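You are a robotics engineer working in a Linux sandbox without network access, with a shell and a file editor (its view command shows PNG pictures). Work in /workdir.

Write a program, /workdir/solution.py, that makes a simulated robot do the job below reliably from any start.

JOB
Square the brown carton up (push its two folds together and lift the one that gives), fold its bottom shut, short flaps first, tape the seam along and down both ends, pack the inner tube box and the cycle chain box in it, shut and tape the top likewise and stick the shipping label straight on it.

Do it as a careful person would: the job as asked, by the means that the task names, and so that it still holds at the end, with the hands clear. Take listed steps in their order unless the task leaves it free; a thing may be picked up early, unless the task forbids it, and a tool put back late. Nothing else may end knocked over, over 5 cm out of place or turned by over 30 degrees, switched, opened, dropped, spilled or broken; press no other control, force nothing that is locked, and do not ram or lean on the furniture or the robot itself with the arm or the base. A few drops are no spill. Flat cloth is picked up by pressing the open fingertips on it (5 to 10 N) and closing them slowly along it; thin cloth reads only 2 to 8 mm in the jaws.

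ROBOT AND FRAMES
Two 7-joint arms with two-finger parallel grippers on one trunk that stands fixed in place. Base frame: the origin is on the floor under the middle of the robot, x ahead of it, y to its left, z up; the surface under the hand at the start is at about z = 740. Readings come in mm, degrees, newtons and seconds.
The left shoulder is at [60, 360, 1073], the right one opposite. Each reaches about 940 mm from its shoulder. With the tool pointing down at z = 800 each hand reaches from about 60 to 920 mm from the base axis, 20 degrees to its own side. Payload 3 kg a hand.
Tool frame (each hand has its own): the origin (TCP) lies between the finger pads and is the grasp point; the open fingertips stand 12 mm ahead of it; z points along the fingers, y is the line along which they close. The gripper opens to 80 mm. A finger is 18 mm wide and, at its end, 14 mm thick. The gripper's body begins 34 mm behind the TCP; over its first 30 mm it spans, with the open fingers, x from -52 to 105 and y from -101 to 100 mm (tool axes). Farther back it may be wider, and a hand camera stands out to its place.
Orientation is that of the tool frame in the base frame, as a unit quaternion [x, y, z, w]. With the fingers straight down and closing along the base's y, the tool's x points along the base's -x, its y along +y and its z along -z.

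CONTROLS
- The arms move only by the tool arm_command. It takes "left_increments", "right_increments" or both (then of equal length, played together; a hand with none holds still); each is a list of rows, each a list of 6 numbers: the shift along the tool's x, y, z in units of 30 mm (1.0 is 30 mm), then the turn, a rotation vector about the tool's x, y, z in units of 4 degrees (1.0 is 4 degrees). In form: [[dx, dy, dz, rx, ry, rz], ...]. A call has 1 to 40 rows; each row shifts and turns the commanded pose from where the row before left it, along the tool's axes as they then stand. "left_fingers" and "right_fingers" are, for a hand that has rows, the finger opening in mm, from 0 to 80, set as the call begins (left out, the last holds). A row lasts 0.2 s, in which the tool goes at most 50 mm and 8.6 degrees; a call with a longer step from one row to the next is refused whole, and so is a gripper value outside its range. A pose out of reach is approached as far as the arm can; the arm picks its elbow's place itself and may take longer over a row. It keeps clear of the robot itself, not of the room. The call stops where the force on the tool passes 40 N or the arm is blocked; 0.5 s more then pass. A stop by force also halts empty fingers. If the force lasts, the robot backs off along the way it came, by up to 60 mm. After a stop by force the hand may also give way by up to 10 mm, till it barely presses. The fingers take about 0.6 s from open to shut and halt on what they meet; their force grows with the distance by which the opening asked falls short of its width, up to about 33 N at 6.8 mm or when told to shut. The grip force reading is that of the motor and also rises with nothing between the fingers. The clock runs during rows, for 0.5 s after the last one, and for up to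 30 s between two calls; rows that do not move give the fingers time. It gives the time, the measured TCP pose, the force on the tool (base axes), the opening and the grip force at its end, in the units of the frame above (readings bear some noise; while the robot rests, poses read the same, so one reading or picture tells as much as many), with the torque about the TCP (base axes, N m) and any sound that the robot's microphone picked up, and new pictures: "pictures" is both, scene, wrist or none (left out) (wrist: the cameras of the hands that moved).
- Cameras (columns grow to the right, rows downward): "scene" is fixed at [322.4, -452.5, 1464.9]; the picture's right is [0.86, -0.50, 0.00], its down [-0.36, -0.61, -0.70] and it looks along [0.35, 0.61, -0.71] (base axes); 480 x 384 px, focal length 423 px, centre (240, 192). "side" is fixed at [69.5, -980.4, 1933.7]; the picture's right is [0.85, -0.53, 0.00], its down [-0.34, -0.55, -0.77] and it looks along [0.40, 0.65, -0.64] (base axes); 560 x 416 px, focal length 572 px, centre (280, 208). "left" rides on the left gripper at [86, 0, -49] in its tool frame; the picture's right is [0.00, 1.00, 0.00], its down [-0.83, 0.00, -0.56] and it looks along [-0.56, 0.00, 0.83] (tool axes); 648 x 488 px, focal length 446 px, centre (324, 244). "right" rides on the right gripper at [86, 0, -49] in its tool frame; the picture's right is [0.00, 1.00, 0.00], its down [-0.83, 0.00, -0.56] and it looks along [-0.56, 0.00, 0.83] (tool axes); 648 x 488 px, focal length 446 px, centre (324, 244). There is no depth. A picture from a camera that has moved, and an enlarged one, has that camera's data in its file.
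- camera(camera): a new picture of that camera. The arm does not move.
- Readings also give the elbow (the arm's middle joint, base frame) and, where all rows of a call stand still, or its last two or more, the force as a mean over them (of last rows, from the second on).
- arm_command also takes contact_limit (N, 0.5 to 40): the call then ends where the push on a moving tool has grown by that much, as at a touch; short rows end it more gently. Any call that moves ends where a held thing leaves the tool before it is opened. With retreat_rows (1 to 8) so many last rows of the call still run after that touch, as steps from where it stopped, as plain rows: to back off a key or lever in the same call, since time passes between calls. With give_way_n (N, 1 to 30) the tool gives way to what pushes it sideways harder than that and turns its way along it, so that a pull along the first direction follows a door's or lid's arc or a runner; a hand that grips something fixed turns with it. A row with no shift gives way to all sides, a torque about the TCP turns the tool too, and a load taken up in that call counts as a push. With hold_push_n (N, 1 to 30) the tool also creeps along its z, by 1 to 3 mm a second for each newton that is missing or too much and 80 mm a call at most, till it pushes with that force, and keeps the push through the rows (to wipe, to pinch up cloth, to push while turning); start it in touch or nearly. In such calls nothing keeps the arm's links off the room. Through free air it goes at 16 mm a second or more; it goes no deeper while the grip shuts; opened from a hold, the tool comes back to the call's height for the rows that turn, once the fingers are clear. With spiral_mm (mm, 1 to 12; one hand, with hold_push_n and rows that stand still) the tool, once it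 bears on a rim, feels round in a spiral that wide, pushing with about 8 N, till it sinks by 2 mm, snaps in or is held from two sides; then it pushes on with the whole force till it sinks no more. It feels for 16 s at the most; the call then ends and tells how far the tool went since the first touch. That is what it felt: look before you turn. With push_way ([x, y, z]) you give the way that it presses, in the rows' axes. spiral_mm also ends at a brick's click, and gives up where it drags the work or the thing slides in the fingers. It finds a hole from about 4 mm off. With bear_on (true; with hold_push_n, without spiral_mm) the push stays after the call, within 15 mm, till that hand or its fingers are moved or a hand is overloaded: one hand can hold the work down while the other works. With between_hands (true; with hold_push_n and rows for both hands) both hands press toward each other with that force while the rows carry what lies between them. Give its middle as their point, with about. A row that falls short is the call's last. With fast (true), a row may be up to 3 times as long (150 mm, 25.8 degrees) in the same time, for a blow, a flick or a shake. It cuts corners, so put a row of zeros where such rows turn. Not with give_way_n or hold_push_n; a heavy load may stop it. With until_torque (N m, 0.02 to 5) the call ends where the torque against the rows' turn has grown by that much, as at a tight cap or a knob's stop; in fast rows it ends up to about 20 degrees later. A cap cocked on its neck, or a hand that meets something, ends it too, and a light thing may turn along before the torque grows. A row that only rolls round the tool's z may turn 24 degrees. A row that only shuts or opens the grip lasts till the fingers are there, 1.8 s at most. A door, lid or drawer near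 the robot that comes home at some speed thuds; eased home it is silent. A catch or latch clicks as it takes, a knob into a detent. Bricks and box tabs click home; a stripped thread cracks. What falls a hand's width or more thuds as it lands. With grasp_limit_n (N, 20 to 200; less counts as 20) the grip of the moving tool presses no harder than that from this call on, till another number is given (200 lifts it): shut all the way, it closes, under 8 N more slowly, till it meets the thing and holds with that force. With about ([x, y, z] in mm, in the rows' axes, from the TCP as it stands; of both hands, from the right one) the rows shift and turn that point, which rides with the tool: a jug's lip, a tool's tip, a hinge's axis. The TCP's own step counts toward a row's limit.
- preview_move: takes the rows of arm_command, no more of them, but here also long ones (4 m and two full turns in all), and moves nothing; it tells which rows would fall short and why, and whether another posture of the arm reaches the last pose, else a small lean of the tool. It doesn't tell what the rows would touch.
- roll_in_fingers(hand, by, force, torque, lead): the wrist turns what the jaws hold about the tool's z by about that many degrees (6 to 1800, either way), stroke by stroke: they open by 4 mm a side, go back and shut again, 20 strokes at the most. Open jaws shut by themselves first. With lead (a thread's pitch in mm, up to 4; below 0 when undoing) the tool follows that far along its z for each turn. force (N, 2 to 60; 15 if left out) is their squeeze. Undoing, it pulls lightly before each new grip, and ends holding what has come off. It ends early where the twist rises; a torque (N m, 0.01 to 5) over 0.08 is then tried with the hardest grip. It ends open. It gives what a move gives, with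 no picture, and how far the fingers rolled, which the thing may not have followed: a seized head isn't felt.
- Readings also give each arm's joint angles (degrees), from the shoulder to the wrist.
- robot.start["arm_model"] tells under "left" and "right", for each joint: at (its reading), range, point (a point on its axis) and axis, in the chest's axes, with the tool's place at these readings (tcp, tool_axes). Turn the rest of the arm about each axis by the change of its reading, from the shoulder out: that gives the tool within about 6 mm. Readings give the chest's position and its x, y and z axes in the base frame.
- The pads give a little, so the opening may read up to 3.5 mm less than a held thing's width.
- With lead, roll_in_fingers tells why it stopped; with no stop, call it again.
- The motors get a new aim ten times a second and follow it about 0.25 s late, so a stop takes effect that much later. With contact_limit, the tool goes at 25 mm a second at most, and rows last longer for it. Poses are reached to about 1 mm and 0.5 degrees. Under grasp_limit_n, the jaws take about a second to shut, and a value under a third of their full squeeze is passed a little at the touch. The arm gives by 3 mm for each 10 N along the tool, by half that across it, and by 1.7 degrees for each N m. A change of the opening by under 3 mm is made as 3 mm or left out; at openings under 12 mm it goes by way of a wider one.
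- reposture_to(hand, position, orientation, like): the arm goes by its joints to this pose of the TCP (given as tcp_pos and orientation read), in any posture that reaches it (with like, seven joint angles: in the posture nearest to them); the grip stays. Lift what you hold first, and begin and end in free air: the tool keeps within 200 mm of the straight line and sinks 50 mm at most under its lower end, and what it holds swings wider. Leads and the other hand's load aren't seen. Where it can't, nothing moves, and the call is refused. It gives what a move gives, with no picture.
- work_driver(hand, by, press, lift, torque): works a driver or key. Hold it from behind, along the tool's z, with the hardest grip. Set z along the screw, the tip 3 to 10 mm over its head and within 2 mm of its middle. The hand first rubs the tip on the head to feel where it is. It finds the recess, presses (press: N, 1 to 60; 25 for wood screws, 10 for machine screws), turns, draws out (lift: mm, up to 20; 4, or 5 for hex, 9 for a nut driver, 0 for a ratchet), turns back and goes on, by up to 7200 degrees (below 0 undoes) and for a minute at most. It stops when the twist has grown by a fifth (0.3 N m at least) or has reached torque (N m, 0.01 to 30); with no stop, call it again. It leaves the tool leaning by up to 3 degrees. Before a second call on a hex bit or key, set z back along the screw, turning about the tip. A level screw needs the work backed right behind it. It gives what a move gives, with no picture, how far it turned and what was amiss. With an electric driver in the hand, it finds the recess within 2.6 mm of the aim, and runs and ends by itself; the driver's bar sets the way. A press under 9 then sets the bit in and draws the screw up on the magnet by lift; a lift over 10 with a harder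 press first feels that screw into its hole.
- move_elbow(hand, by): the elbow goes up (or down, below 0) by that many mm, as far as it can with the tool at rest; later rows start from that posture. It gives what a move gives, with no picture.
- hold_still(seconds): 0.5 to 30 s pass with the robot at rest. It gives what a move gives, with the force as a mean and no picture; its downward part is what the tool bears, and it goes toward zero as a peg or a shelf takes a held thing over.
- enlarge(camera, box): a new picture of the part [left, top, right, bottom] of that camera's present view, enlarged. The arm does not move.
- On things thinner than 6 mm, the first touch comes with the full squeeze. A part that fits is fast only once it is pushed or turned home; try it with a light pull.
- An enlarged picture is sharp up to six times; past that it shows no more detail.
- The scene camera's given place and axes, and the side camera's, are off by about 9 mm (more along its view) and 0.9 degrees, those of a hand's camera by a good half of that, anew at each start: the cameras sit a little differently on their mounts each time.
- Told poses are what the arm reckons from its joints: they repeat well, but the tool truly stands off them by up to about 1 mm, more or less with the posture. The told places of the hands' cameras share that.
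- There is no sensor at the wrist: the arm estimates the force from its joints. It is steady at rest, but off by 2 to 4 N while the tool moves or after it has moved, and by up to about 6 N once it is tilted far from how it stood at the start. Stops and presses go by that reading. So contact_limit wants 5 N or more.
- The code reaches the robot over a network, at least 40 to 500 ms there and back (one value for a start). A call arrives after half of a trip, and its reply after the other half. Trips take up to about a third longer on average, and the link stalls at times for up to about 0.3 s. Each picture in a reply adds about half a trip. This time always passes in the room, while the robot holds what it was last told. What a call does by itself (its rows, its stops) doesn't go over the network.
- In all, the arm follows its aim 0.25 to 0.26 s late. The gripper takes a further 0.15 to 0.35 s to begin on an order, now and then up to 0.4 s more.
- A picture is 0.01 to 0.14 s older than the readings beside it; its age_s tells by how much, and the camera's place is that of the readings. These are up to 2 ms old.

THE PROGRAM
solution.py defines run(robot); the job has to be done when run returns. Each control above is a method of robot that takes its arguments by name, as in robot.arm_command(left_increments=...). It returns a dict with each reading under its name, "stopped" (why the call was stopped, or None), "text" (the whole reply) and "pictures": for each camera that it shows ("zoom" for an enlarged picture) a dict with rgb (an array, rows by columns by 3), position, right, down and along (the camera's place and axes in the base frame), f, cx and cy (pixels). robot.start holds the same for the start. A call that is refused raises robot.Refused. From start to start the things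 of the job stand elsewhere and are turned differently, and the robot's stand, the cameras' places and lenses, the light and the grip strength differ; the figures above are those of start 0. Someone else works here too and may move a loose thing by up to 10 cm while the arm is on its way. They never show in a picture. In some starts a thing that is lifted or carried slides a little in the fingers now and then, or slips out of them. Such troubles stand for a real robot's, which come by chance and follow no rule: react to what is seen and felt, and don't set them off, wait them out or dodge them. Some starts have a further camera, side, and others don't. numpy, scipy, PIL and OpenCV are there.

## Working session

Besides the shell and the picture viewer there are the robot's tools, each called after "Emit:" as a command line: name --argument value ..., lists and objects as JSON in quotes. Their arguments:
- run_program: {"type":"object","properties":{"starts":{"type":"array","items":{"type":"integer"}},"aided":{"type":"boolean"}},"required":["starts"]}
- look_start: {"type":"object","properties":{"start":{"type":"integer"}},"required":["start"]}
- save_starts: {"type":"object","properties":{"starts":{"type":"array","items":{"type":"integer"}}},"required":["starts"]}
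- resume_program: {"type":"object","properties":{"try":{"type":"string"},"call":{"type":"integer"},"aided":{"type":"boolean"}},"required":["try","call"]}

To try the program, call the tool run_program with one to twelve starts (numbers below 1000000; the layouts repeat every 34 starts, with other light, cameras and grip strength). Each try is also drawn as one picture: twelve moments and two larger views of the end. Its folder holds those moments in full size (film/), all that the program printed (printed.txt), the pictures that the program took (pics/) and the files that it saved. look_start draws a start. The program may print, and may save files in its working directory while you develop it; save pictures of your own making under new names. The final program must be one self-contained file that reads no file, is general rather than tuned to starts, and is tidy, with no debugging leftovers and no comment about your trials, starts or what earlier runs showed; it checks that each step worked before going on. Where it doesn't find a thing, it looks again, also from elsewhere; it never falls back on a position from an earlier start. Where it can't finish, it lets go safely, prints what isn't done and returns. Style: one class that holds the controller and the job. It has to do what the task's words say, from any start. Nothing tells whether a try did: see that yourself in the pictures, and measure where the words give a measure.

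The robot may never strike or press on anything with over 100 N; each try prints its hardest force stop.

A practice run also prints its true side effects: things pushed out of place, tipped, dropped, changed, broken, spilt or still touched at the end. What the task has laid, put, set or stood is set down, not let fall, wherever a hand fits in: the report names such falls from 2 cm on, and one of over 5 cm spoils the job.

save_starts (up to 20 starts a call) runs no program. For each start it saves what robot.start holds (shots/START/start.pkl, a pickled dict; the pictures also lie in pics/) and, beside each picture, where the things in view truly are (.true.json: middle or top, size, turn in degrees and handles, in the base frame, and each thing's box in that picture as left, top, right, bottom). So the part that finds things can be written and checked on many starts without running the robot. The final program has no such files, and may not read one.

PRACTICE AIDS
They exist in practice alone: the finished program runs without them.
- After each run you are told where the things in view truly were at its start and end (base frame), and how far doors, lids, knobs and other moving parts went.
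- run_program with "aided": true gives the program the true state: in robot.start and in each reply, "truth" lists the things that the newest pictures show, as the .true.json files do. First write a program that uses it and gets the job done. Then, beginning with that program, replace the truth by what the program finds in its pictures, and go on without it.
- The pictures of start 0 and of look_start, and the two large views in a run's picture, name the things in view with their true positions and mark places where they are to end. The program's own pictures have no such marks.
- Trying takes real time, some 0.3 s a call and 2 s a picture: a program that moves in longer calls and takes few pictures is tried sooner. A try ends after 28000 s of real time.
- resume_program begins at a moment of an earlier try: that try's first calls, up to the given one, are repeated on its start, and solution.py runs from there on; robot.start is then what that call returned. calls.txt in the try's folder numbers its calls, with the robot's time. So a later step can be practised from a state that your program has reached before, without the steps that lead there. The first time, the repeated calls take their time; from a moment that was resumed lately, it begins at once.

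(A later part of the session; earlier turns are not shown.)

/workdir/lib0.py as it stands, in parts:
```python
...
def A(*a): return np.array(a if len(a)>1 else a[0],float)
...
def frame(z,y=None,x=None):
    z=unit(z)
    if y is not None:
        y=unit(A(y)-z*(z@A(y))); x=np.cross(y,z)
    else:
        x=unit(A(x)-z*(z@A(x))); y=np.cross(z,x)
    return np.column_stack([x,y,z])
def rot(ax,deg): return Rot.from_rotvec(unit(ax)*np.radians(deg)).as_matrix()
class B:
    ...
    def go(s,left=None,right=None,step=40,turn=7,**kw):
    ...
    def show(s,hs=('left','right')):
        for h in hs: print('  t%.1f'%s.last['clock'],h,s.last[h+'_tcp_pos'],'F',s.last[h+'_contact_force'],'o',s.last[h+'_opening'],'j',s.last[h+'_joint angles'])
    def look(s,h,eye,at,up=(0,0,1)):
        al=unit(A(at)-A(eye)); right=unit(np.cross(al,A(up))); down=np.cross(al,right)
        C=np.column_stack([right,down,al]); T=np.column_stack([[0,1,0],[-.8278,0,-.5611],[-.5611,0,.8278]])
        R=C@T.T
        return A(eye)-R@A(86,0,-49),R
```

Emit:
run_program --starts '[0]' --aided true

```text
start 0: the program ran to its end; ended at 10 s after 5 calls; force stops 0; side effects: none; picture: runs/003_start0/film.png
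truly, at the start (base frame, mm): brown carton middle [603.0, 145.0, 742.0], turned -92.0 degrees; inner tube box middle [616.0, 391.0, 764.0], turned 52.0 degrees; brown carton inside top [564.0, 147.0, 818.0], turned -92.0 degrees; cycle chain box middle [508.0, 329.0, 756.0], turned -99.0 degrees; shipping label middle [746.0, 372.0, 815.0], turned -120.0 degrees; brown carton back wall middle [599.0, -4.0, 751.0], turned to 178.0 degrees (shut 90.0, open 0.0); brown carton back bottom flap middle [515.0, -2.0, 751.0], turned to 0.0 degrees (shut 90.0, open 0.0); brown carton right wall middle [598.0, -40.0, 744.0], turned to 2.0 degrees (shut 90.0, open 0.0); brown carton right bottom flap middle [518.0, -37.0, 744.0], turned to -0.0 degrees (shut 90.0, open 0.0); brown carton back top flap middle [682.0, -7.0, 751.0], turned to 0.0 degrees (shut 90.0, open 0.0); brown carton front bottom flap middle [520.0, 148.0, 742.0], turned to 0.0 degrees (shut 90.0, open 0.0); brown carton left wall middle [605.0, 180.0, 748.0], turned to 2.0 degrees (shut 90.0, open 0.0); brown carton left bottom flap middle [525.0, 183.0, 748.0], turned to 0.0 degrees (shut 90.0, open 0.0); brown carton front top flap middle [687.0, 143.0, 742.0], turned to 0.0 degrees (shut 90.0, open 0.0); red tape gun middle [652.0, -233.0, 769.0], turned 5.0 degrees; brown carton left top flap middle [684.0, 178.0, 748.0], turned to 0.0 degrees (shut 90.0, open 0.0)
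truly, at the end (base frame, mm): brown carton middle [603.0, 145.0, 742.0], turned -92.0 degrees; inner tube box middle [616.0, 391.0, 764.0], turned 52.0 degrees; brown carton inside top [564.0, 147.0, 818.0], turned -92.0 degrees; cycle chain box middle [508.0, 329.0, 756.0], turned -99.0 degrees; shipping label middle [746.0, 372.0, 815.0], turned -120.0 degrees; red tape gun middle [652.0, -233.0, 769.0], turned 5.0 degrees; label feeder middle [769.0, 359.0, 777.0], turned -120.0 degrees; axle nut middle [713.0, -415.0, 744.0], turned -90.0 degrees; brown carton right top flap middle [677.0, -42.0, 744.0], turned to -0.0 degrees (shut 90.0, open 0.0); hub cone middle [638.0, -415.0, 747.0], turned -90.0 degrees; brown carton left top flap middle [684.0, 178.0, 748.0], turned to 0.0 degrees (shut 90.0, open 0.0); brown carton left wall middle [605.0, 180.0, 748.0], turned to 2.0 degrees (shut 90.0, open 0.0); brown carton back top flap middle [682.0, -7.0, 751.0], turned to 0.0 degrees (shut 90.0, open 0.0); brown carton right wall middle [598.0, -40.0, 744.0], turned to 2.0 degrees (shut 90.0, open 0.0); brown carton left bottom flap middle [525.0, 183.0, 748.0], turned to 0.0 degrees (shut 90.0, open 0.0); brown carton front top flap middle [687.0, 143.0, 742.0], turned to 0.0 degrees (shut 90.0, open 0.0)
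truly, parts that move: brown carton back wall turns from 90 (shut) to 0 (open) degrees: 178 at the start, 178 to 178 on the way, 178 at the end; brown carton back bottom flap turns from 90 (shut) to 0 (open) degrees: 0 at the start, 0 to 0 on the way, 0 at the end; brown carton right wall turns from 90 (shut) to 0 (open) degrees: 2 at the start, 2 to 2 on the way, 2 at the end; brown carton right bottom flap turns from 90 (shut) to 0 (open) degrees: -0 at the start, -0 to -0 on the way, -0 at the end; brown carton back top flap turns from 90 (shut) to 0 (open) degrees: 0 at the start, 0 to 0 on the way, 0 at the end; brown carton front bottom flap turns from 90 (shut) to 0 (open) degrees: 0 at the start, 0 to 0 on the way, 0 at the end; brown carton left wall turns from 90 (shut) to 0 (open) degrees: 2 at the start, 2 to 2 on the way, 2 at the end; brown carton left bottom flap turns from 90 (shut) to 0 (open) degrees: 0 at the start, 0 to 0 on the way, 0 at the end
  t1.5 right [560.3, -0.3, 1080.0] F [0.2, 1.2, -0.4] o 80.2 j [34.1, 2.9, 4.2, 119.9, -24.5, 39.7, 54.6]
clock: 1.5
left_tcp_pos: [369.3, 415.3, 1085.1]
left_orientation: [0.0, 1.0, 0.0, 0.0]
left_contact_force: [1.4, -0.3, 0.7]
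left_ft_torque: [-0.01, 0.12, 0.07]
left_opening: 80.2
left_finger_force: 0.0
left_joint angles: [-9.2, -44.2, -0.8, 155.8, -0.6, 68.4, -9.5]
left_elbow: [-98.9, 335.1, 1357.0]
right_tcp_pos: [560.3, -0.3, 1080.0]
right_orientation: [-0.001, 0.976, 0.0, 0.216]
right_contact_force: [0.2, 1.2, -0.4]
right_ft_torque: [-0.24, 0.17, 0.0]
right_opening: 80.2
right_finger_force: 0.1
right_joint angles: [34.1, 2.9, 4.2, 119.9, -24.5, 39.7, 54.6]
right_elbow: [137.9, -299.9, 1383.9]
right joints allow a turn about the tool's z of: [60.0, -260.0]
chest position: [0.1, -0.1, 1073.1]
chest axes: [[1.0, 0.0, -0.0002], [0.0, 1.0, 0.0], [0.0002, 0.0, 1.0]]
['stopped', 'text', 'clock', 'left_tcp_pos', 'left_orientation', 'left_contact_force', 'left_ft_torque', 'left_opening', 'left_finger_force', 'left_joint angles', 'left_elbow', 'right_tcp_pos', 'right_orientation', 'right_contact_force', 'right_ft_torque', 'right_opening', 'right_finger_force', 'right_joint angles', 'right_elbow', "right joints allow a turn about the tool's z of", 'chest position', 'chest axes', 'truth', 'pictures']
1.44 times; it has an f, cx and cy of its own
  t4.2 right [638.1, -233.2, 1000.0] F [2.8, 0.4, 2.4] o 80.2 j [14.6, 23.5, -4.2, 94.4, 5.6, 82.2, 8.9]
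  t6.2 right [740.6, -233.9, 901.4] F [1.2, -0.1, 1.8] o 80.2 j [10.0, 67.5, -2.8, 33.6, 6.8, 108.1, 8.8]
  t9.6 left [660.5, 381.4, 920.8] F [1.2, 0.2, 0.2] o 80.2 j [-5.0, 16.7, 2.9, 123.7, -1.1, 29.7, -1.1]
```

```bash
cd /workdir; ls -R runs/003_start0; cat runs/003_start0/calls.txt; cat > tools/m.py <<'E'
import sys
from PIL import Image,ImageDraw
# m.py out cols width files...
out,n,w=sys.argv[1],int(sys.argv[2]),int(sys.argv[3]); fs=sys.argv[4:]
ims=[]
for f in fs:
    im=Image.open(f).convert('RGB'); im=im.resize((w,int(im.height*w/im.width)),Image.LANCZOS); ImageDraw.Draw(im).text((4,4),'/'.join(f.split('/')[-3::2])[:-4],fill=(255,255,0)); ims.append(im)
h=max(i.height for i in ims)
M=Image.new('RGB',(w*min(n,len(ims)),h*((len(ims)+n-1)//n)))
for i,im in enumerate(ims): M.paste(im,(w*(i%n),h*(i//n)))
M.save(out)
E
python3 tools/m.py v/a.png 3 648 runs/003_start0/pics/00[1-9]*.png
```

```text
runs/003_start0:
calls.txt
film
film.png
pics
printed.txt
solution.py

runs/003_start0/film:
00_0s.png
01_0s.png
02_6s.png
03_6s.png
04_6s.png
05_6s.png
06_10s.png
07_10s.png
08_10s.png
09_10s.png
10_10s.png
11_10s.png

runs/003_start0/pics:
000_left.json
000_left.png
000_right.json
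000_right.png
000_scene.json
000_scene.png
000_side.json
000_side.png
001_right.json
001_right.png
002_zoom.json
002_zoom.png
003_right.json
003_right.png
004_right.json
004_right.png
006_left.json
006_left.png
006_scene.json
006_scene.png
1 1.5 s arm_command
2 1.9 s enlarge
3 4.2 s arm_command
4 6.2 s arm_command
5 9.6 s arm_command
```

View /workdir/v/a.png

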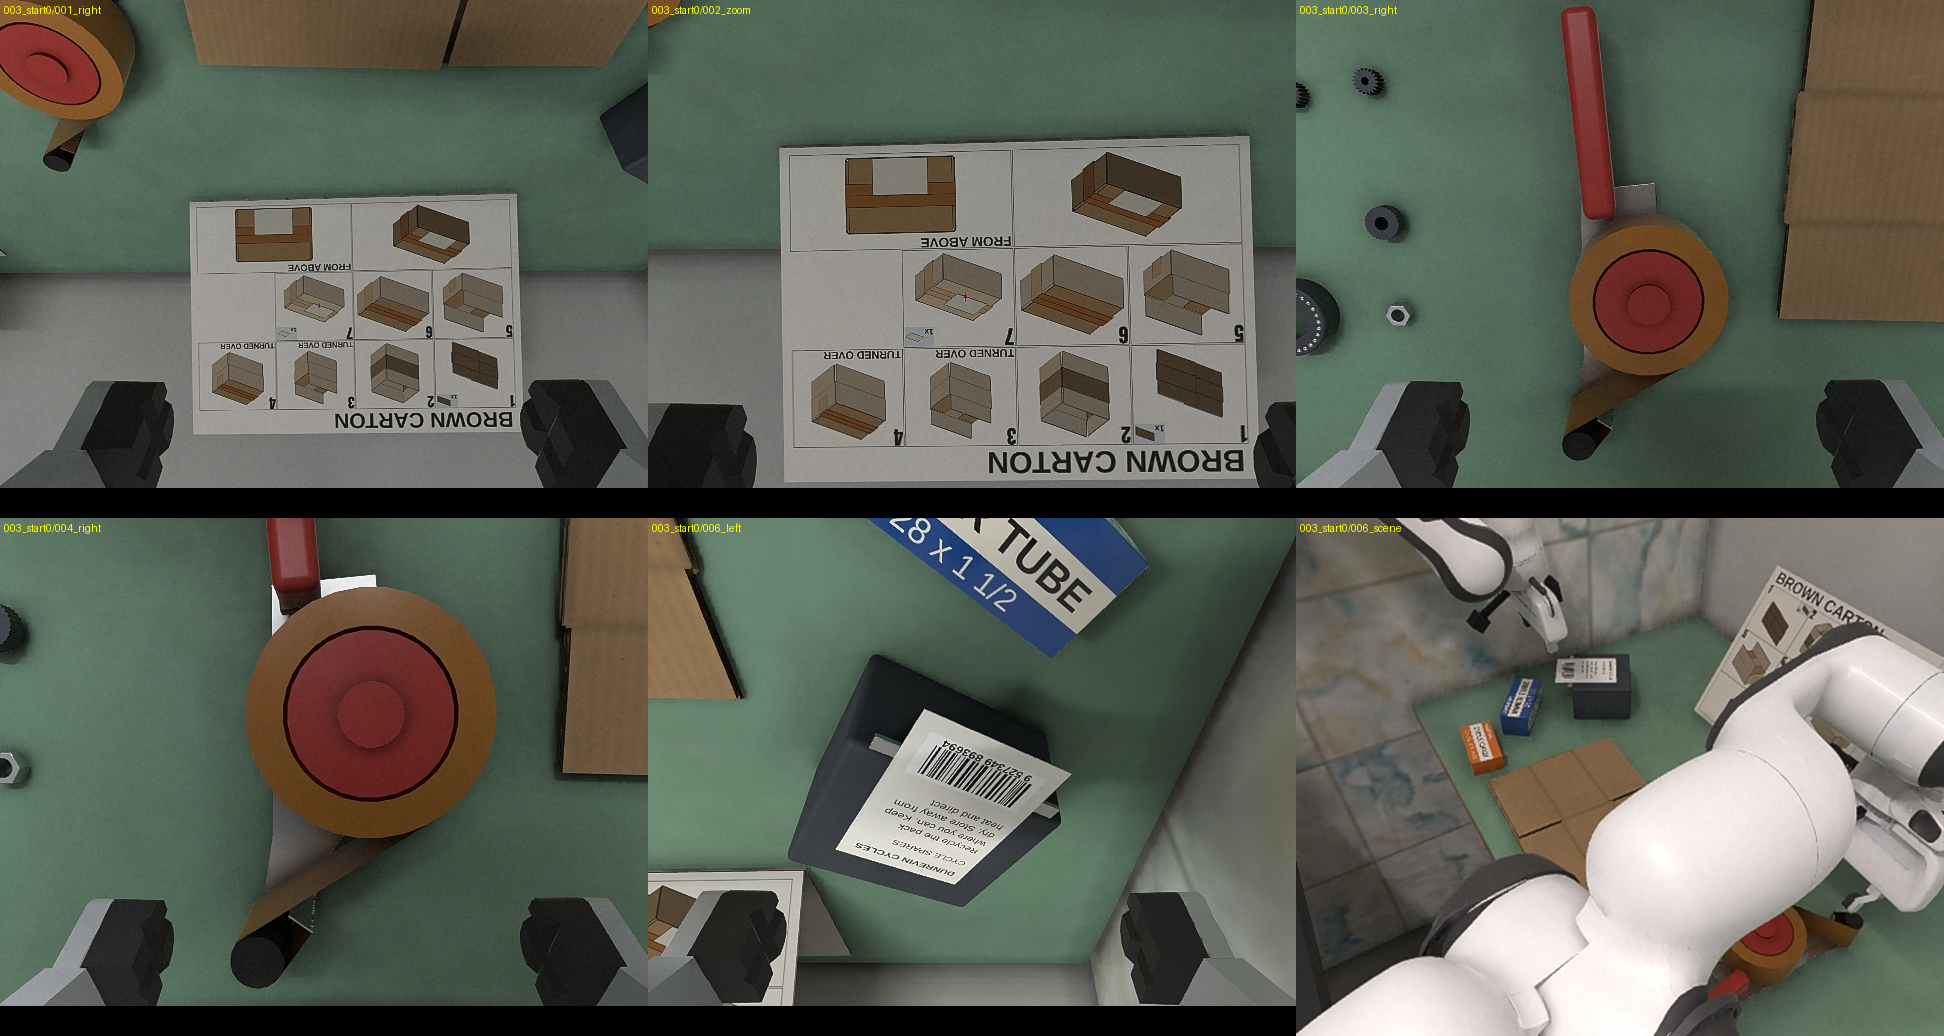

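```bash
cd /workdir; cat lib0.py > solution.py; cat >> solution.py <<'E'
def run(robot):
    b=B(robot)
    D=frame((0,0,-1),y=(0,1,0))
    r=b.go(right=[((560,0,1080),rot((0,1,0),-25)@D)])
    robot.enlarge(camera='right',box=[190,195,360,320])
    robot.enlarge(camera='right',box=[355,190,525,315])
    robot.enlarge(camera='right',box=[190,310,360,435])
    robot.enlarge(camera='right',box=[355,310,525,435])
    b.go(right=[((640,-233,1000),D)])
    r=b.go(right=[((800,-260,900),rot((0,1,0),5)@D)],pictures='wrist')
    robot.enlarge(camera='right',box=[224,150,424,300])
    R=rot((0,0,1),-90)@rot((0,1,0),-35)@D
    b.go(right=[((750,-180,920),R)])
    r=b.go(right=[((760,-210,850),R)],pictures='wrist')
    b.go(right=[((700,-260,980),D)])
    R=rot((0,0,1),70)@rot((0,1,0),-35)@D
    b.go(right=[((720,-330,920),R)])
    r=b.go(right=[((740,-320,850),R)],pictures='wrist')
    print(r['truth'])
E
```

```text
(no output)
```

Emit:
run_program --starts '[0]' --aided true

```text
start 0: the program ran to its end; ended at 23 s after 13 calls; force stops 0; side effects: none; picture: runs/004_start0/film.png
truly, at the start (base frame, mm): brown carton middle [603.0, 145.0, 742.0], turned -92.0 degrees; inner tube box middle [616.0, 391.0, 764.0], turned 52.0 degrees; brown carton inside top [564.0, 147.0, 818.0], turned -92.0 degrees; cycle chain box middle [508.0, 329.0, 756.0], turned -99.0 degrees; shipping label middle [746.0, 372.0, 815.0], turned -120.0 degrees; brown carton back wall middle [599.0, -4.0, 751.0], turned to 178.0 degrees (shut 90.0, open 0.0); brown carton back bottom flap middle [515.0, -2.0, 751.0], turned to 0.0 degrees (shut 90.0, open 0.0); brown carton right wall middle [598.0, -40.0, 744.0], turned to 2.0 degrees (shut 90.0, open 0.0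); brown carton right bottom flap middle [518.0, -37.0, 744.0], turned to -0.0 degrees (shut 90.0, open 0.0); brown carton back top flap middle [682.0, -7.0, 751.0], turned to 0.0 degrees (shut 90.0, open 0.0); brown carton front bottom flap middle [520.0, 148.0, 742.0], turned to 0.0 degrees (shut 90.0, open 0.0); brown carton left wall middle [605.0, 180.0, 748.0], turned to 2.0 degrees (shut 90.0, open 0.0); brown carton left bottom flap middle [525.0, 183.0, 748.0], turned to 0.0 degrees (shut 90.0, open 0.0); brown carton front top flap middle [687.0, 143.0, 742.0], turned to 0.0 degrees (shut 90.0, open 0.0); red tape gun middle [652.0, -233.0, 769.0], turned 5.0 degrees; brown carton left top flap middle [684.0, 178.0, 748.0], turned to 0.0 degrees (shut 90.0, open 0.0)
truly, at the end (base frame, mm): brown carton middle [603.0, 145.0, 742.0], turned -92.0 degrees; inner tube box middle [616.0, 391.0, 764.0], turned 52.0 degrees; brown carton inside top [564.0, 147.0, 818.0], turned -92.0 degrees; cycle chain box middle [508.0, 329.0, 756.0], turned -99.0 degrees; shipping label middle [746.0, 372.0, 815.0], turned -120.0 degrees; red tape gun middle [652.0, -233.0, 769.0], turned 5.0 degrees; axle nut middle [713.0, -415.0, 744.0], turned -90.0 degrees; hub cone middle [638.0, -415.0, 747.0], turned -90.0 degrees; ball ring middle [713.0, -495.0, 750.0], turned -90.0 degrees; planet pinion middle [538.0, -415.0, 745.0], turned -76.0 degrees; sprocket driver middle [743.0, -595.0, 754.0], turned -90.0 degrees; brown carton right wall middle [598.0, -40.0, 744.0], turned to 2.0 degrees (shut 90.0, open 0.0); brown carton back top flap middle [682.0, -7.0, 751.0], turned to 0.0 degrees (shut 90.0, open 0.0); brown carton back wall middle [599.0, -4.0, 751.0], turned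 to 178.0 degrees (shut 90.0, open 0.0); brown carton back bottom flap middle [515.0, -2.0, 751.0], turned to 0.0 degrees (shut 90.0, open 0.0); brown carton left bottom flap middle [525.0, 183.0, 748.0], turned to 0.0 degrees (shut 90.0, open 0.0)
truly, parts that move: brown carton back wall turns from 90 (shut) to 0 (open) degrees: 178 at the start, 178 to 178 on the way, 178 at the end; brown carton back bottom flap turns from 90 (shut) to 0 (open) degrees: 0 at the start, 0 to 0 on the way, 0 at the end; brown carton right wall turns from 90 (shut) to 0 (open) degrees: 2 at the start, 2 to 2 on the way, 2 at the end; brown carton right bottom flap turns from 90 (shut) to 0 (open) degrees: -0 at the start, -0 to -0 on the way, -0 at the end; brown carton back top flap turns from 90 (shut) to 0 (open) degrees: 0 at the start, 0 to 0 on the way, 0 at the end; brown carton front bottom flap turns from 90 (shut) to 0 (open) degrees: 0 at the start, 0 to 0 on the way, 0 at the end; brown carton left wall turns from 90 (shut) to 0 (open) degrees: 2 at the start, 2 to 2 on the way, 2 at the end; brown carton left bottom flap turns from 90 (shut) to 0 (open) degrees: 0 at the start, 0 to 0 on the way, 0 at the end
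'foot_top_z': [740.0, 743.0]}, {'name': 'inner tube box', 'centre': [616.0, 391.0, 764.0], 'size': [115.0, 52.0, 48.0], 'yaw': 52.0, 'tilt': 0, 'foot_top_z': [740.0, 788.0]}, {'name': 'brown carton inside', 'top': [564.0, 147.0, 818.0], 'size': [208.0, 138.0], 'yaw': -92.0}, {'name': 'cycle chain box', 'centre': [508.0, 329.0, 756.0], 'size': [100.0, 54.0, 32.0], 'yaw': -99.0, 'tilt': 0, 'foot_top_z': [740.0, 772.0]}, {'name': 'shipping label', 'centre': [746.0, 372.0, 815.0], 'size': [76.0, 114.0, 0.0], 'yaw': -120.0, 'tilt': 0, 'foot_top_z': [814.0, 816.0]}, {'name': 'red tape gun', 'centre': [652.0, -233.0, 769.0], 'size': [307.0, 125.0, 58.0], 'yaw': 5.0, 'tilt': 0, 'foot_top_z': [740.0, 798.0], 'handles': [[560.0, -258.0, 769.0]]}, {'name': 'axle nut', 'centre': [713.0, -415.0, 744.0], 'size': [20.0, 17.0, 9.0], 'yaw': -90.0, 'tilt': 0, 'foot_top_z': [740.0, 749.0]}, {'name': 'hub cone', 'centre': [638.0, -415.0, 747.0], 'size': [25.0, 25.0, 14.0], 'yaw': -90.0, 'tilt': 0, 'foot_top_z': [740.0, 754.0]}, {'name': 'ball ring', 'centre': [713.0, -495.0, 750.0], 'size': [58.0, 58.0, 20.0], 'yaw': -90.0, 'tilt': 0, 'foot_top_z': [740.0, 760.0]}, {'name': 'planet pinion', 'centre': [538.0, -415.0, 745.0], 'size': [15.0, 15.0, 10.0], 'yaw': -76.0, 'tilt': 0, 'foot_top_z': [740.0, 750.0]}, {'name': 'sprocket driver', 'centre': [743.0, -595.0, 754.0], 'size': [43.0, 43.0, 28.0], 'yaw': -90.0, 'tilt': 0, 'foot_top_z': [740.0, 768.0]}, {'name': 'brown carton right wall', 'centre': [598.0, -40.0, 744.0], 'moves': 'turns', 'axis': [-1.0, 0.03, 0.0], 'pivot': [600.0, 35.0, 743.0], 'now': 2.0, 'shut_open': [90.0, 0.0]}, {'name': 'brown carton back top flap', 'centre': [682.0, -7.0, 751.0], 'handles': [[712.0, -8.0, 751.0]], 'moves': 'turns', 'axis': [0.03, 1.0, 0.0], 'pivot': [644.0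, -6.0, 751.0], 'now': 0.0, 'shut_open': [90.0, 0.0]}, {'name': 'brown carton back wall', 'centre': [599.0, -4.0, 751.0], 'moves': 'turns', 'axis': [-1.0, 0.03, 0.0], 'pivot': [595.0, -114.0, 749.0], 'now': 178.0, 'shut_open': [90.0, 0.0]}, {'name': 'brown carton right bottom flap', 'centre': [518.0, -37.0, 744.0], 'handles': [[489.0, -12.0, 744.0]], 'moves': 'turns', 'axis': [0.03, 1.0, -0.03], 'pivot': [556.0, -38.0, 744.0], 'now': -0.0, 'shut_open': [90.0, 0.0]}, {'name': 'brown carton back bottom flap', 'centre': [515.0, -2.0, 751.0], 'handles': [[484.0, -37.0, 751.0]], 'moves': 'turns', 'axis': [-0.03, -1.0, 0.0], 'pivot': [553.0, -3.0, 751.0], 'now': 0.0, 'shut_open': [90.0, 0.0]}]
```

```bash
cd /workdir; cut -c1-200 runs/004_start0/printed.txt | head -20; ls runs/004_start0/pics/*.png; python3 - <<'E'
from PIL import Image
import glob
fs=sorted(glob.glob('runs/004_start0/pics/*zoom.png'))[:4]
ims=[Image.open(f).rotate(180) for f in fs]
w,h=ims[0].size
M=Image.new('RGB',(2*w,2*h))
for im,p in zip(ims,[(1,1),(0,1),(1,0),(0,0)]): M.paste(im,(p[0]*w,p[1]*h))
M.save('v/a.png')
E
python3 tools/m.py v/b.png 2 648 $(ls runs/004_start0/pics/*.png | tail -4)
```

```text
  t1.5 right [560.2, -1.2, 1079.8] F [0.3, 1.2, 0.1] o 80.2 j [34.0, 2.8, 4.2, 120.0, -24.1, 39.6, 54.4]
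  t5.9 right [638.7, -231.3, 1001.3] F [3.2, -0.7, 3.0] o 80.2 j [17.3, 11.7, -4.9, 114.2, 0.9, 53.9, 12.4]
  t7.7 right [799.7, -259.4, 901.4] F [-0.1, 1.4, 4.6] o 80.2 j [10.2, 50.7, -4.2, 65.4, 4.6, 69.2, 5.2]
  t12.0 right [749.5, -179.5, 917.9] F [1.8, -1.6, 1.8] o 80.2 j [44.8, 53.2, -34.0, 70.9, -6.6, 74.1, 112.2]
  t13.3 right [760.2, -210.0, 849.9] F [1.6, -1.4, -0.3] o 80.2 j [42.4, 59.2, -34.4, 71.7, -4.0, 67.3, 111.7]
  t17.1 right [700.0, -260.4, 980.4] F [0.5, 0.0, 0.6] o 80.2 j [17.6, 22.5, -9.9, 101.8, 4.7, 56.1, 5.7]
  t20.4 right [720.1, -330.4, 919.9] F [1.6, 3.6, 2.6] o 80.2 j [-17.3, 28.0, 15.7, 108.0, 41.1, 42.2, -104.4]
  t22.3 right [740.9, -321.2, 850.2] F [0.7, 2.1, 2.1] o 80.2 j [-15.8, 38.5, 16.1, 102.4, 41.0, 37.0, -106.6]
[{'name': 'brown carton', 'centre': [603.0, 145.0, 742.0], 'size': [220.0, 91.0, 4.0], 'yaw': -92.0, 'tilt': 0, 'foot_top_z': [740.0, 743.0]}, {'name': 'inner tube box', 'centre': [616.0, 391.0, 764.0
runs/004_start0/pics/000_left.png
runs/004_start0/pics/000_right.png
runs/004_start0/pics/000_scene.png
runs/004_start0/pics/000_side.png
runs/004_start0/pics/002_zoom.png
runs/004_start0/pics/003_zoom.png
runs/004_start0/pics/004_zoom.png
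runs/004_start0/pics/005_zoom.png
runs/004_start0/pics/008_right.png
runs/004_start0/pics/009_zoom.png
runs/004_start0/pics/012_right.png
runs/004_start0/pics/016_right.png
```

View /workdir/v/a.png

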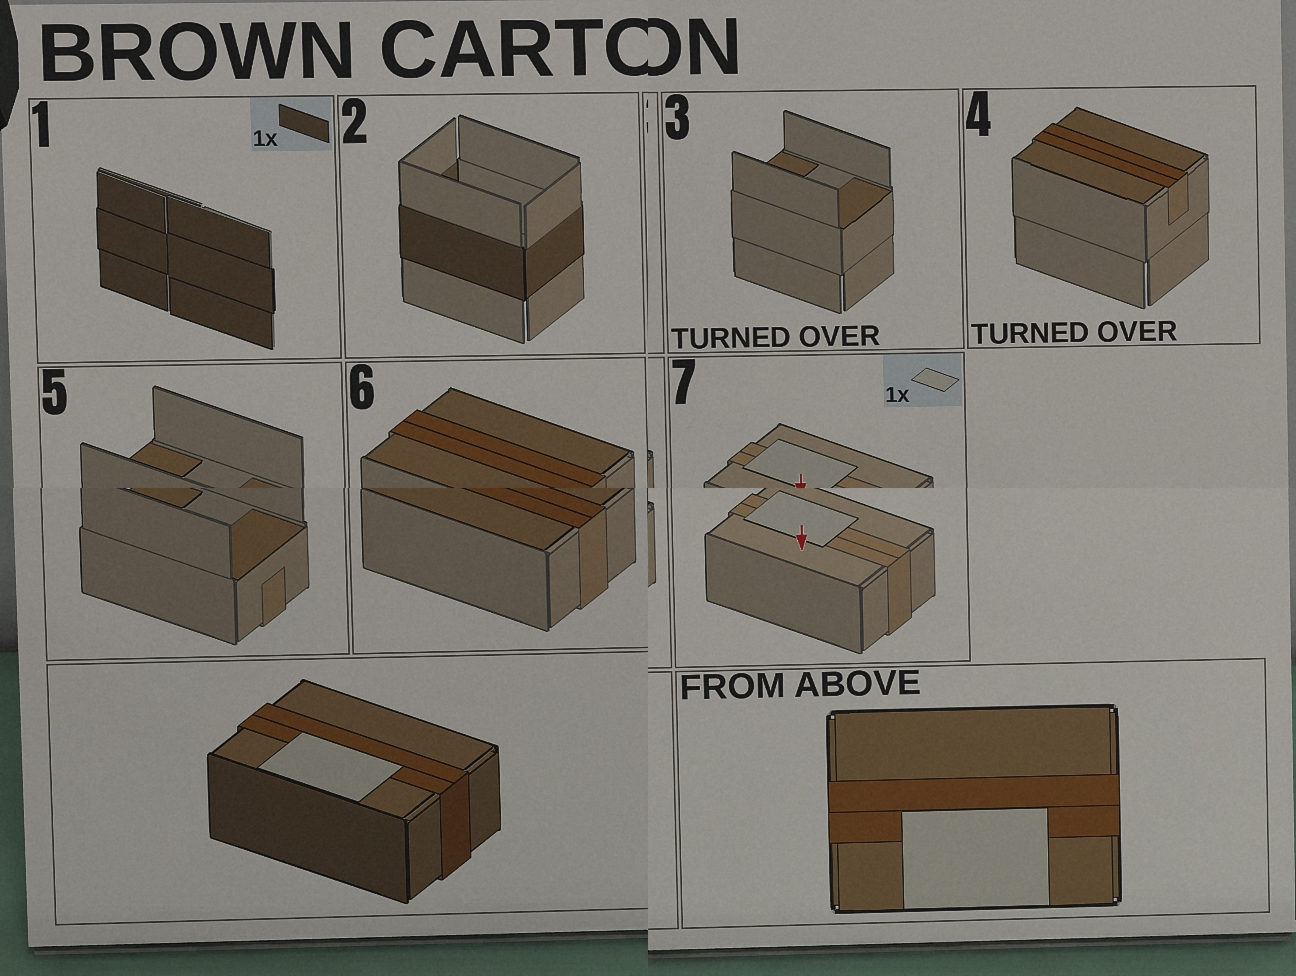

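View /workdir/v/b.png

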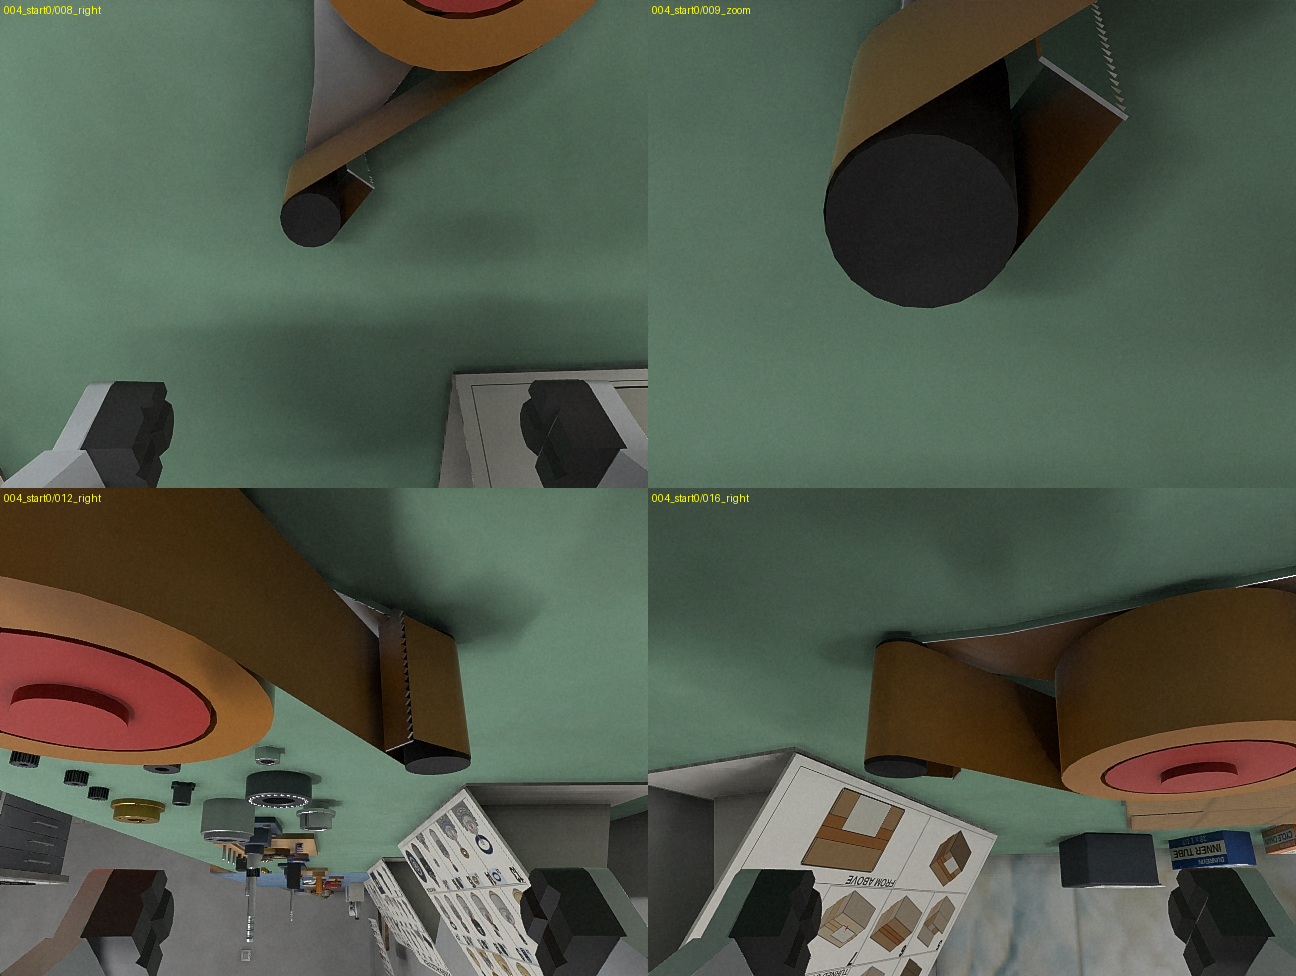

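```bash
cd /workdir; pip list 2>/dev/null; cat lib0.py > solution.py; cat >> solution.py <<'E'
def run(robot):
    b=B(robot)
    D=frame((0,0,-1),y=(0,1,0))
    P=A(500,-100,1000)
    eye=A(500,300,1080)
    p,R=b.look('left',eye,P+A(0,0,80),up=(0,0,-1))
    print(p,R)
    b.go(right=[(P,D)],right_fingers=80)
    b.last=robot.reposture_to(hand='left',position=list(p),orientation=list(Rot.from_matrix(R).as_quat())); b.show()
    robot.camera(camera='left')
    robot.enlarge(camera='left',box=[224,80,424,230])
    b.go(right=[(P,rot((0,0,1),-90)@D)],right_fingers=30)
    robot.camera(camera='left')
    robot.enlarge(camera='left',box=[224,80,424,230])
    b.go(right=[(P,D),(P,rot((0,0,1),90)@D)],right_fingers=0)
    robot.camera(camera='left')
    robot.enlarge(camera='left',box=[224,80,424,230])
E
```

```text
(no output)
```

Emit:
run_program --starts '[0]'

```text
start 0: the program ran to its end; ended at 18 s after 10 calls; force stops 0; side effects: none; picture: runs/005_start0/film.png
truly, at the start (base frame, mm): brown carton middle [603.0, 145.0, 742.0], turned -92.0 degrees; inner tube box middle [616.0, 391.0, 764.0], turned 52.0 degrees; brown carton inside top [564.0, 147.0, 818.0], turned -92.0 degrees; cycle chain box middle [508.0, 329.0, 756.0], turned -99.0 degrees; shipping label middle [746.0, 372.0, 815.0], turned -120.0 degrees; brown carton back wall middle [599.0, -4.0, 751.0], turned to 178.0 degrees (shut 90.0, open 0.0); brown carton back bottom flap middle [515.0, -2.0, 751.0], turned to 0.0 degrees (shut 90.0, open 0.0); brown carton right wall middle [598.0, -40.0, 744.0], turned to 2.0 degrees (shut 90.0, open 0.0); brown carton right bottom flap middle [518.0, -37.0, 744.0], turned to -0.0 degrees (shut 90.0, open 0.0); brown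 carton back top flap middle [682.0, -7.0, 751.0], turned to 0.0 degrees (shut 90.0, open 0.0); brown carton front bottom flap middle [520.0, 148.0, 742.0], turned to 0.0 degrees (shut 90.0, open 0.0); brown carton left wall middle [605.0, 180.0, 748.0], turned to 2.0 degrees (shut 90.0, open 0.0); brown carton left bottom flap middle [525.0, 183.0, 748.0], turned to 0.0 degrees (shut 90.0, open 0.0); brown carton front top flap middle [687.0, 143.0, 742.0], turned to 0.0 degrees (shut 90.0, open 0.0); red tape gun middle [652.0, -233.0, 769.0], turned 5.0 degrees; brown carton left top flap middle [684.0, 178.0, 748.0], turned to 0.0 degrees (shut 90.0, open 0.0)
truly, at the end (base frame, mm): brown carton middle [603.0, 145.0, 742.0], turned -92.0 degrees; inner tube box middle [616.0, 391.0, 764.0], turned 52.0 degrees; brown carton inside top [564.0, 147.0, 818.0], turned -92.0 degrees; cycle chain box middle [508.0, 329.0, 756.0], turned -99.0 degrees; shipping label middle [746.0, 372.0, 815.0], turned -120.0 degrees; brown carton right bottom flap middle [518.0, -37.0, 744.0], turned to -0.0 degrees (shut 90.0, open 0.0); brown carton back bottom flap middle [515.0, -2.0, 751.0], turned to 0.0 degrees (shut 90.0, open 0.0); brown carton right wall middle [598.0, -40.0, 744.0], turned to 2.0 degrees (shut 90.0, open 0.0); brown carton back wall middle [599.0, -4.0, 751.0], turned to 178.0 degrees (shut 90.0, open 0.0); brown carton right top flap middle [677.0, -42.0, 744.0], turned to -0.0 degrees (shut 90.0, open 0.0); red tape gun middle [652.0, -233.0, 769.0], turned 5.0 degrees; brown carton back top flap middle [682.0, -7.0, 751.0], turned to 0.0 degrees (shut 90.0, open 0.0); brown carton front bottom flap middle [520.0, 148.0, 742.0], turned to 0.0 degrees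 (shut 90.0, open 0.0); brown carton left bottom flap middle [525.0, 183.0, 748.0], turned to 0.0 degrees (shut 90.0, open 0.0); brown carton left wall middle [605.0, 180.0, 748.0], turned to 2.0 degrees (shut 90.0, open 0.0); brown carton front top flap middle [687.0, 143.0, 742.0], turned to 0.0 degrees (shut 90.0, open 0.0)
truly, parts that move: brown carton back wall turns from 90 (shut) to 0 (open) degrees: 178 at the start, 178 to 178 on the way, 178 at the end; brown carton back bottom flap turns from 90 (shut) to 0 (open) degrees: 0 at the start, 0 to 0 on the way, 0 at the end; brown carton right wall turns from 90 (shut) to 0 (open) degrees: 2 at the start, 2 to 2 on the way, 2 at the end; brown carton right bottom flap turns from 90 (shut) to 0 (open) degrees: -0 at the start, -0 to -0 on the way, -0 at the end; brown carton back top flap turns from 90 (shut) to 0 (open) degrees: 0 at the start, 0 to 0 on the way, 0 at the end; brown carton front bottom flap turns from 90 (shut) to 0 (open) degrees: 0 at the start, 0 to 0 on the way, 0 at the end; brown carton left wall turns from 90 (shut) to 0 (open) degrees: 2 at the start, 2 to 2 on the way, 2 at the end; brown carton left bottom flap turns from 90 (shut) to 0 (open) degrees: 0 at the start, 0 to 0 on the way, 0 at the end
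[ 500.   211.2 1123.7] [[ 0.   1.   0. ]
 [ 0.6  0.  -0.8]
 [-0.8  0.  -0.6]]
  t1.5 right [499.3, -100.6, 999.8] F [1.0, 1.5, 0.7] o 80.2 j [26.8, -1.4, 3.7, 131.5, 0.2, 49.8, 30.4]
  t4.3 left [425.3, 327.8, 1113.5] F [2.3, -1.7, 1.7] o 80.2 j [13.9, -38.2, -17.9, 149.7, 16.6, 63.7, -47.4]
  t4.3 right [499.0, -99.1, 1000.1] F [2.0, 0.8, 2.9] o 80.2 j [26.9, -1.2, 3.8, 131.2, 0.1, 50.0, 30.7]
  t10.4 right [500.4, -100.5, 1000.3] F [1.6, -0.6, 0.9] o 30.4 j [-60.8, -35.3, 85.6, 128.7, 40.8, 61.4, 91.4]
  t17.1 right [500.6, -100.2, 999.8] F [0.8, -1.1, 0.8] o 0.0 j [-40.5, -2.9, 70.7, 130.9, 3.6, 50.5, -62.2]
```

```bash
cd /workdir; python3 -c "import numpy,scipy,cv2,PIL;print(numpy.__version__,scipy.__version__,cv2.__version__,PIL.__version__)"; python3 -c "import matplotlib" ; which gcc cc; python3 tools/m.py v/b.png 3 648 $(ls runs/005_start0/pics/*.png | tail -6)
```

```text
2.3.5 1.16.1 4.12.0 12.3.0Traceback (most recent call last):
  File "<string>", line 1, in <module>
    import matplotlib
ModuleNotFoundError: No module named 'matplotlib'
which: no gcc in (/usr/local/sbin:/usr/local/bin:/usr/sbin:/usr/bin:/sbin:/bin)
which: no cc in (/usr/local/sbin:/usr/local/bin:/usr/sbin:/usr/bin:/sbin:/bin)
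```

View /workdir/v/b.png

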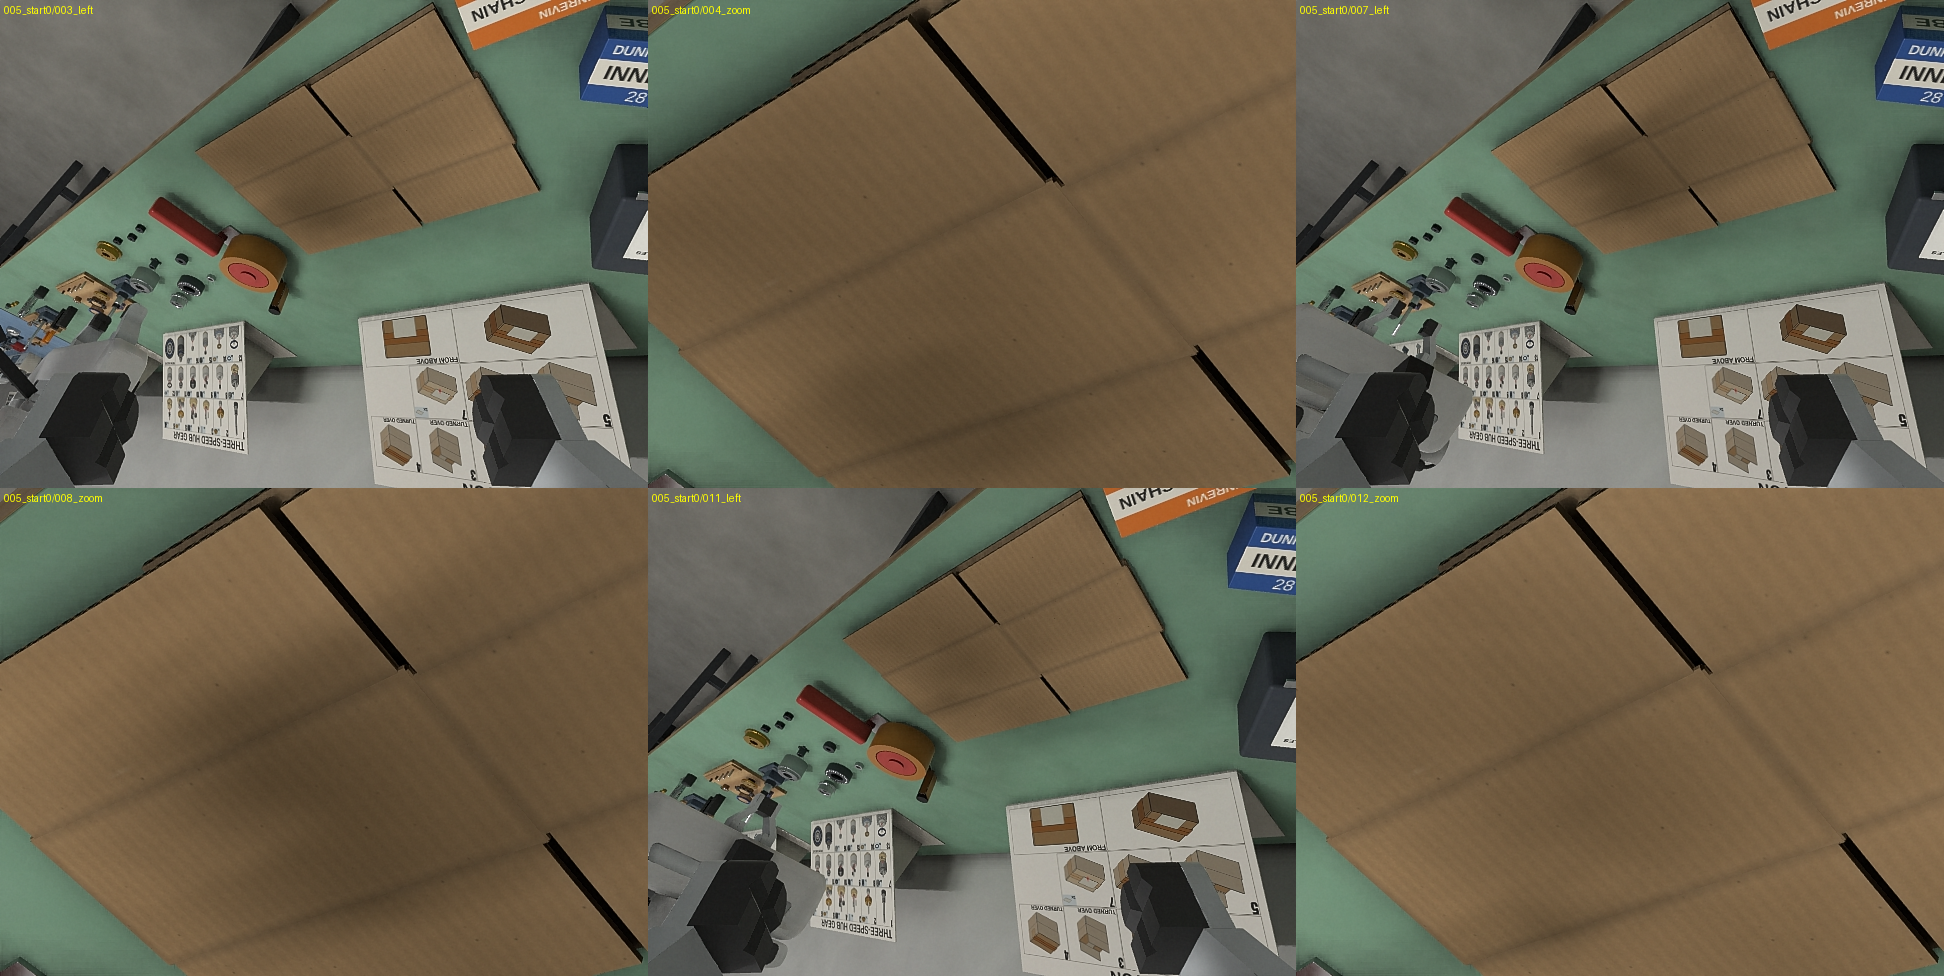

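```bash
cd /workdir; cat lib0.py > solution.py; cat >> solution.py <<'E'
def run(robot):
    b=B(robot)
    D=frame((0,0,-1),y=(0,1,0))
    P=A(500,-150,1000)
    eye=A(500,250,1080)
    p,R=b.look('left',eye,P+A(0,0,80),up=(0,0,-1))
    b.go(right=[(P,D)],right_fingers=80)
    b.last=robot.reposture_to(hand='left',position=list(p),orientation=list(Rot.from_matrix(R).as_quat())); b.show()
    print(b.last['stopped'], b.last['text'][:200])
    b.go(left=[(p,R)])
    def pics():
        robot.camera(camera='left')
        robot.enlarge(camera='left',box=[224,80,424,230])
    pics()
    b.go(right=[(P,rot((0,0,1),-90)@D)],right_fingers=30)
    pics()
    b.go(right=[(P,D),(P,rot((0,0,1),90)@D)],right_fingers=0)
    pics()
E
```

```text
(no output)
```

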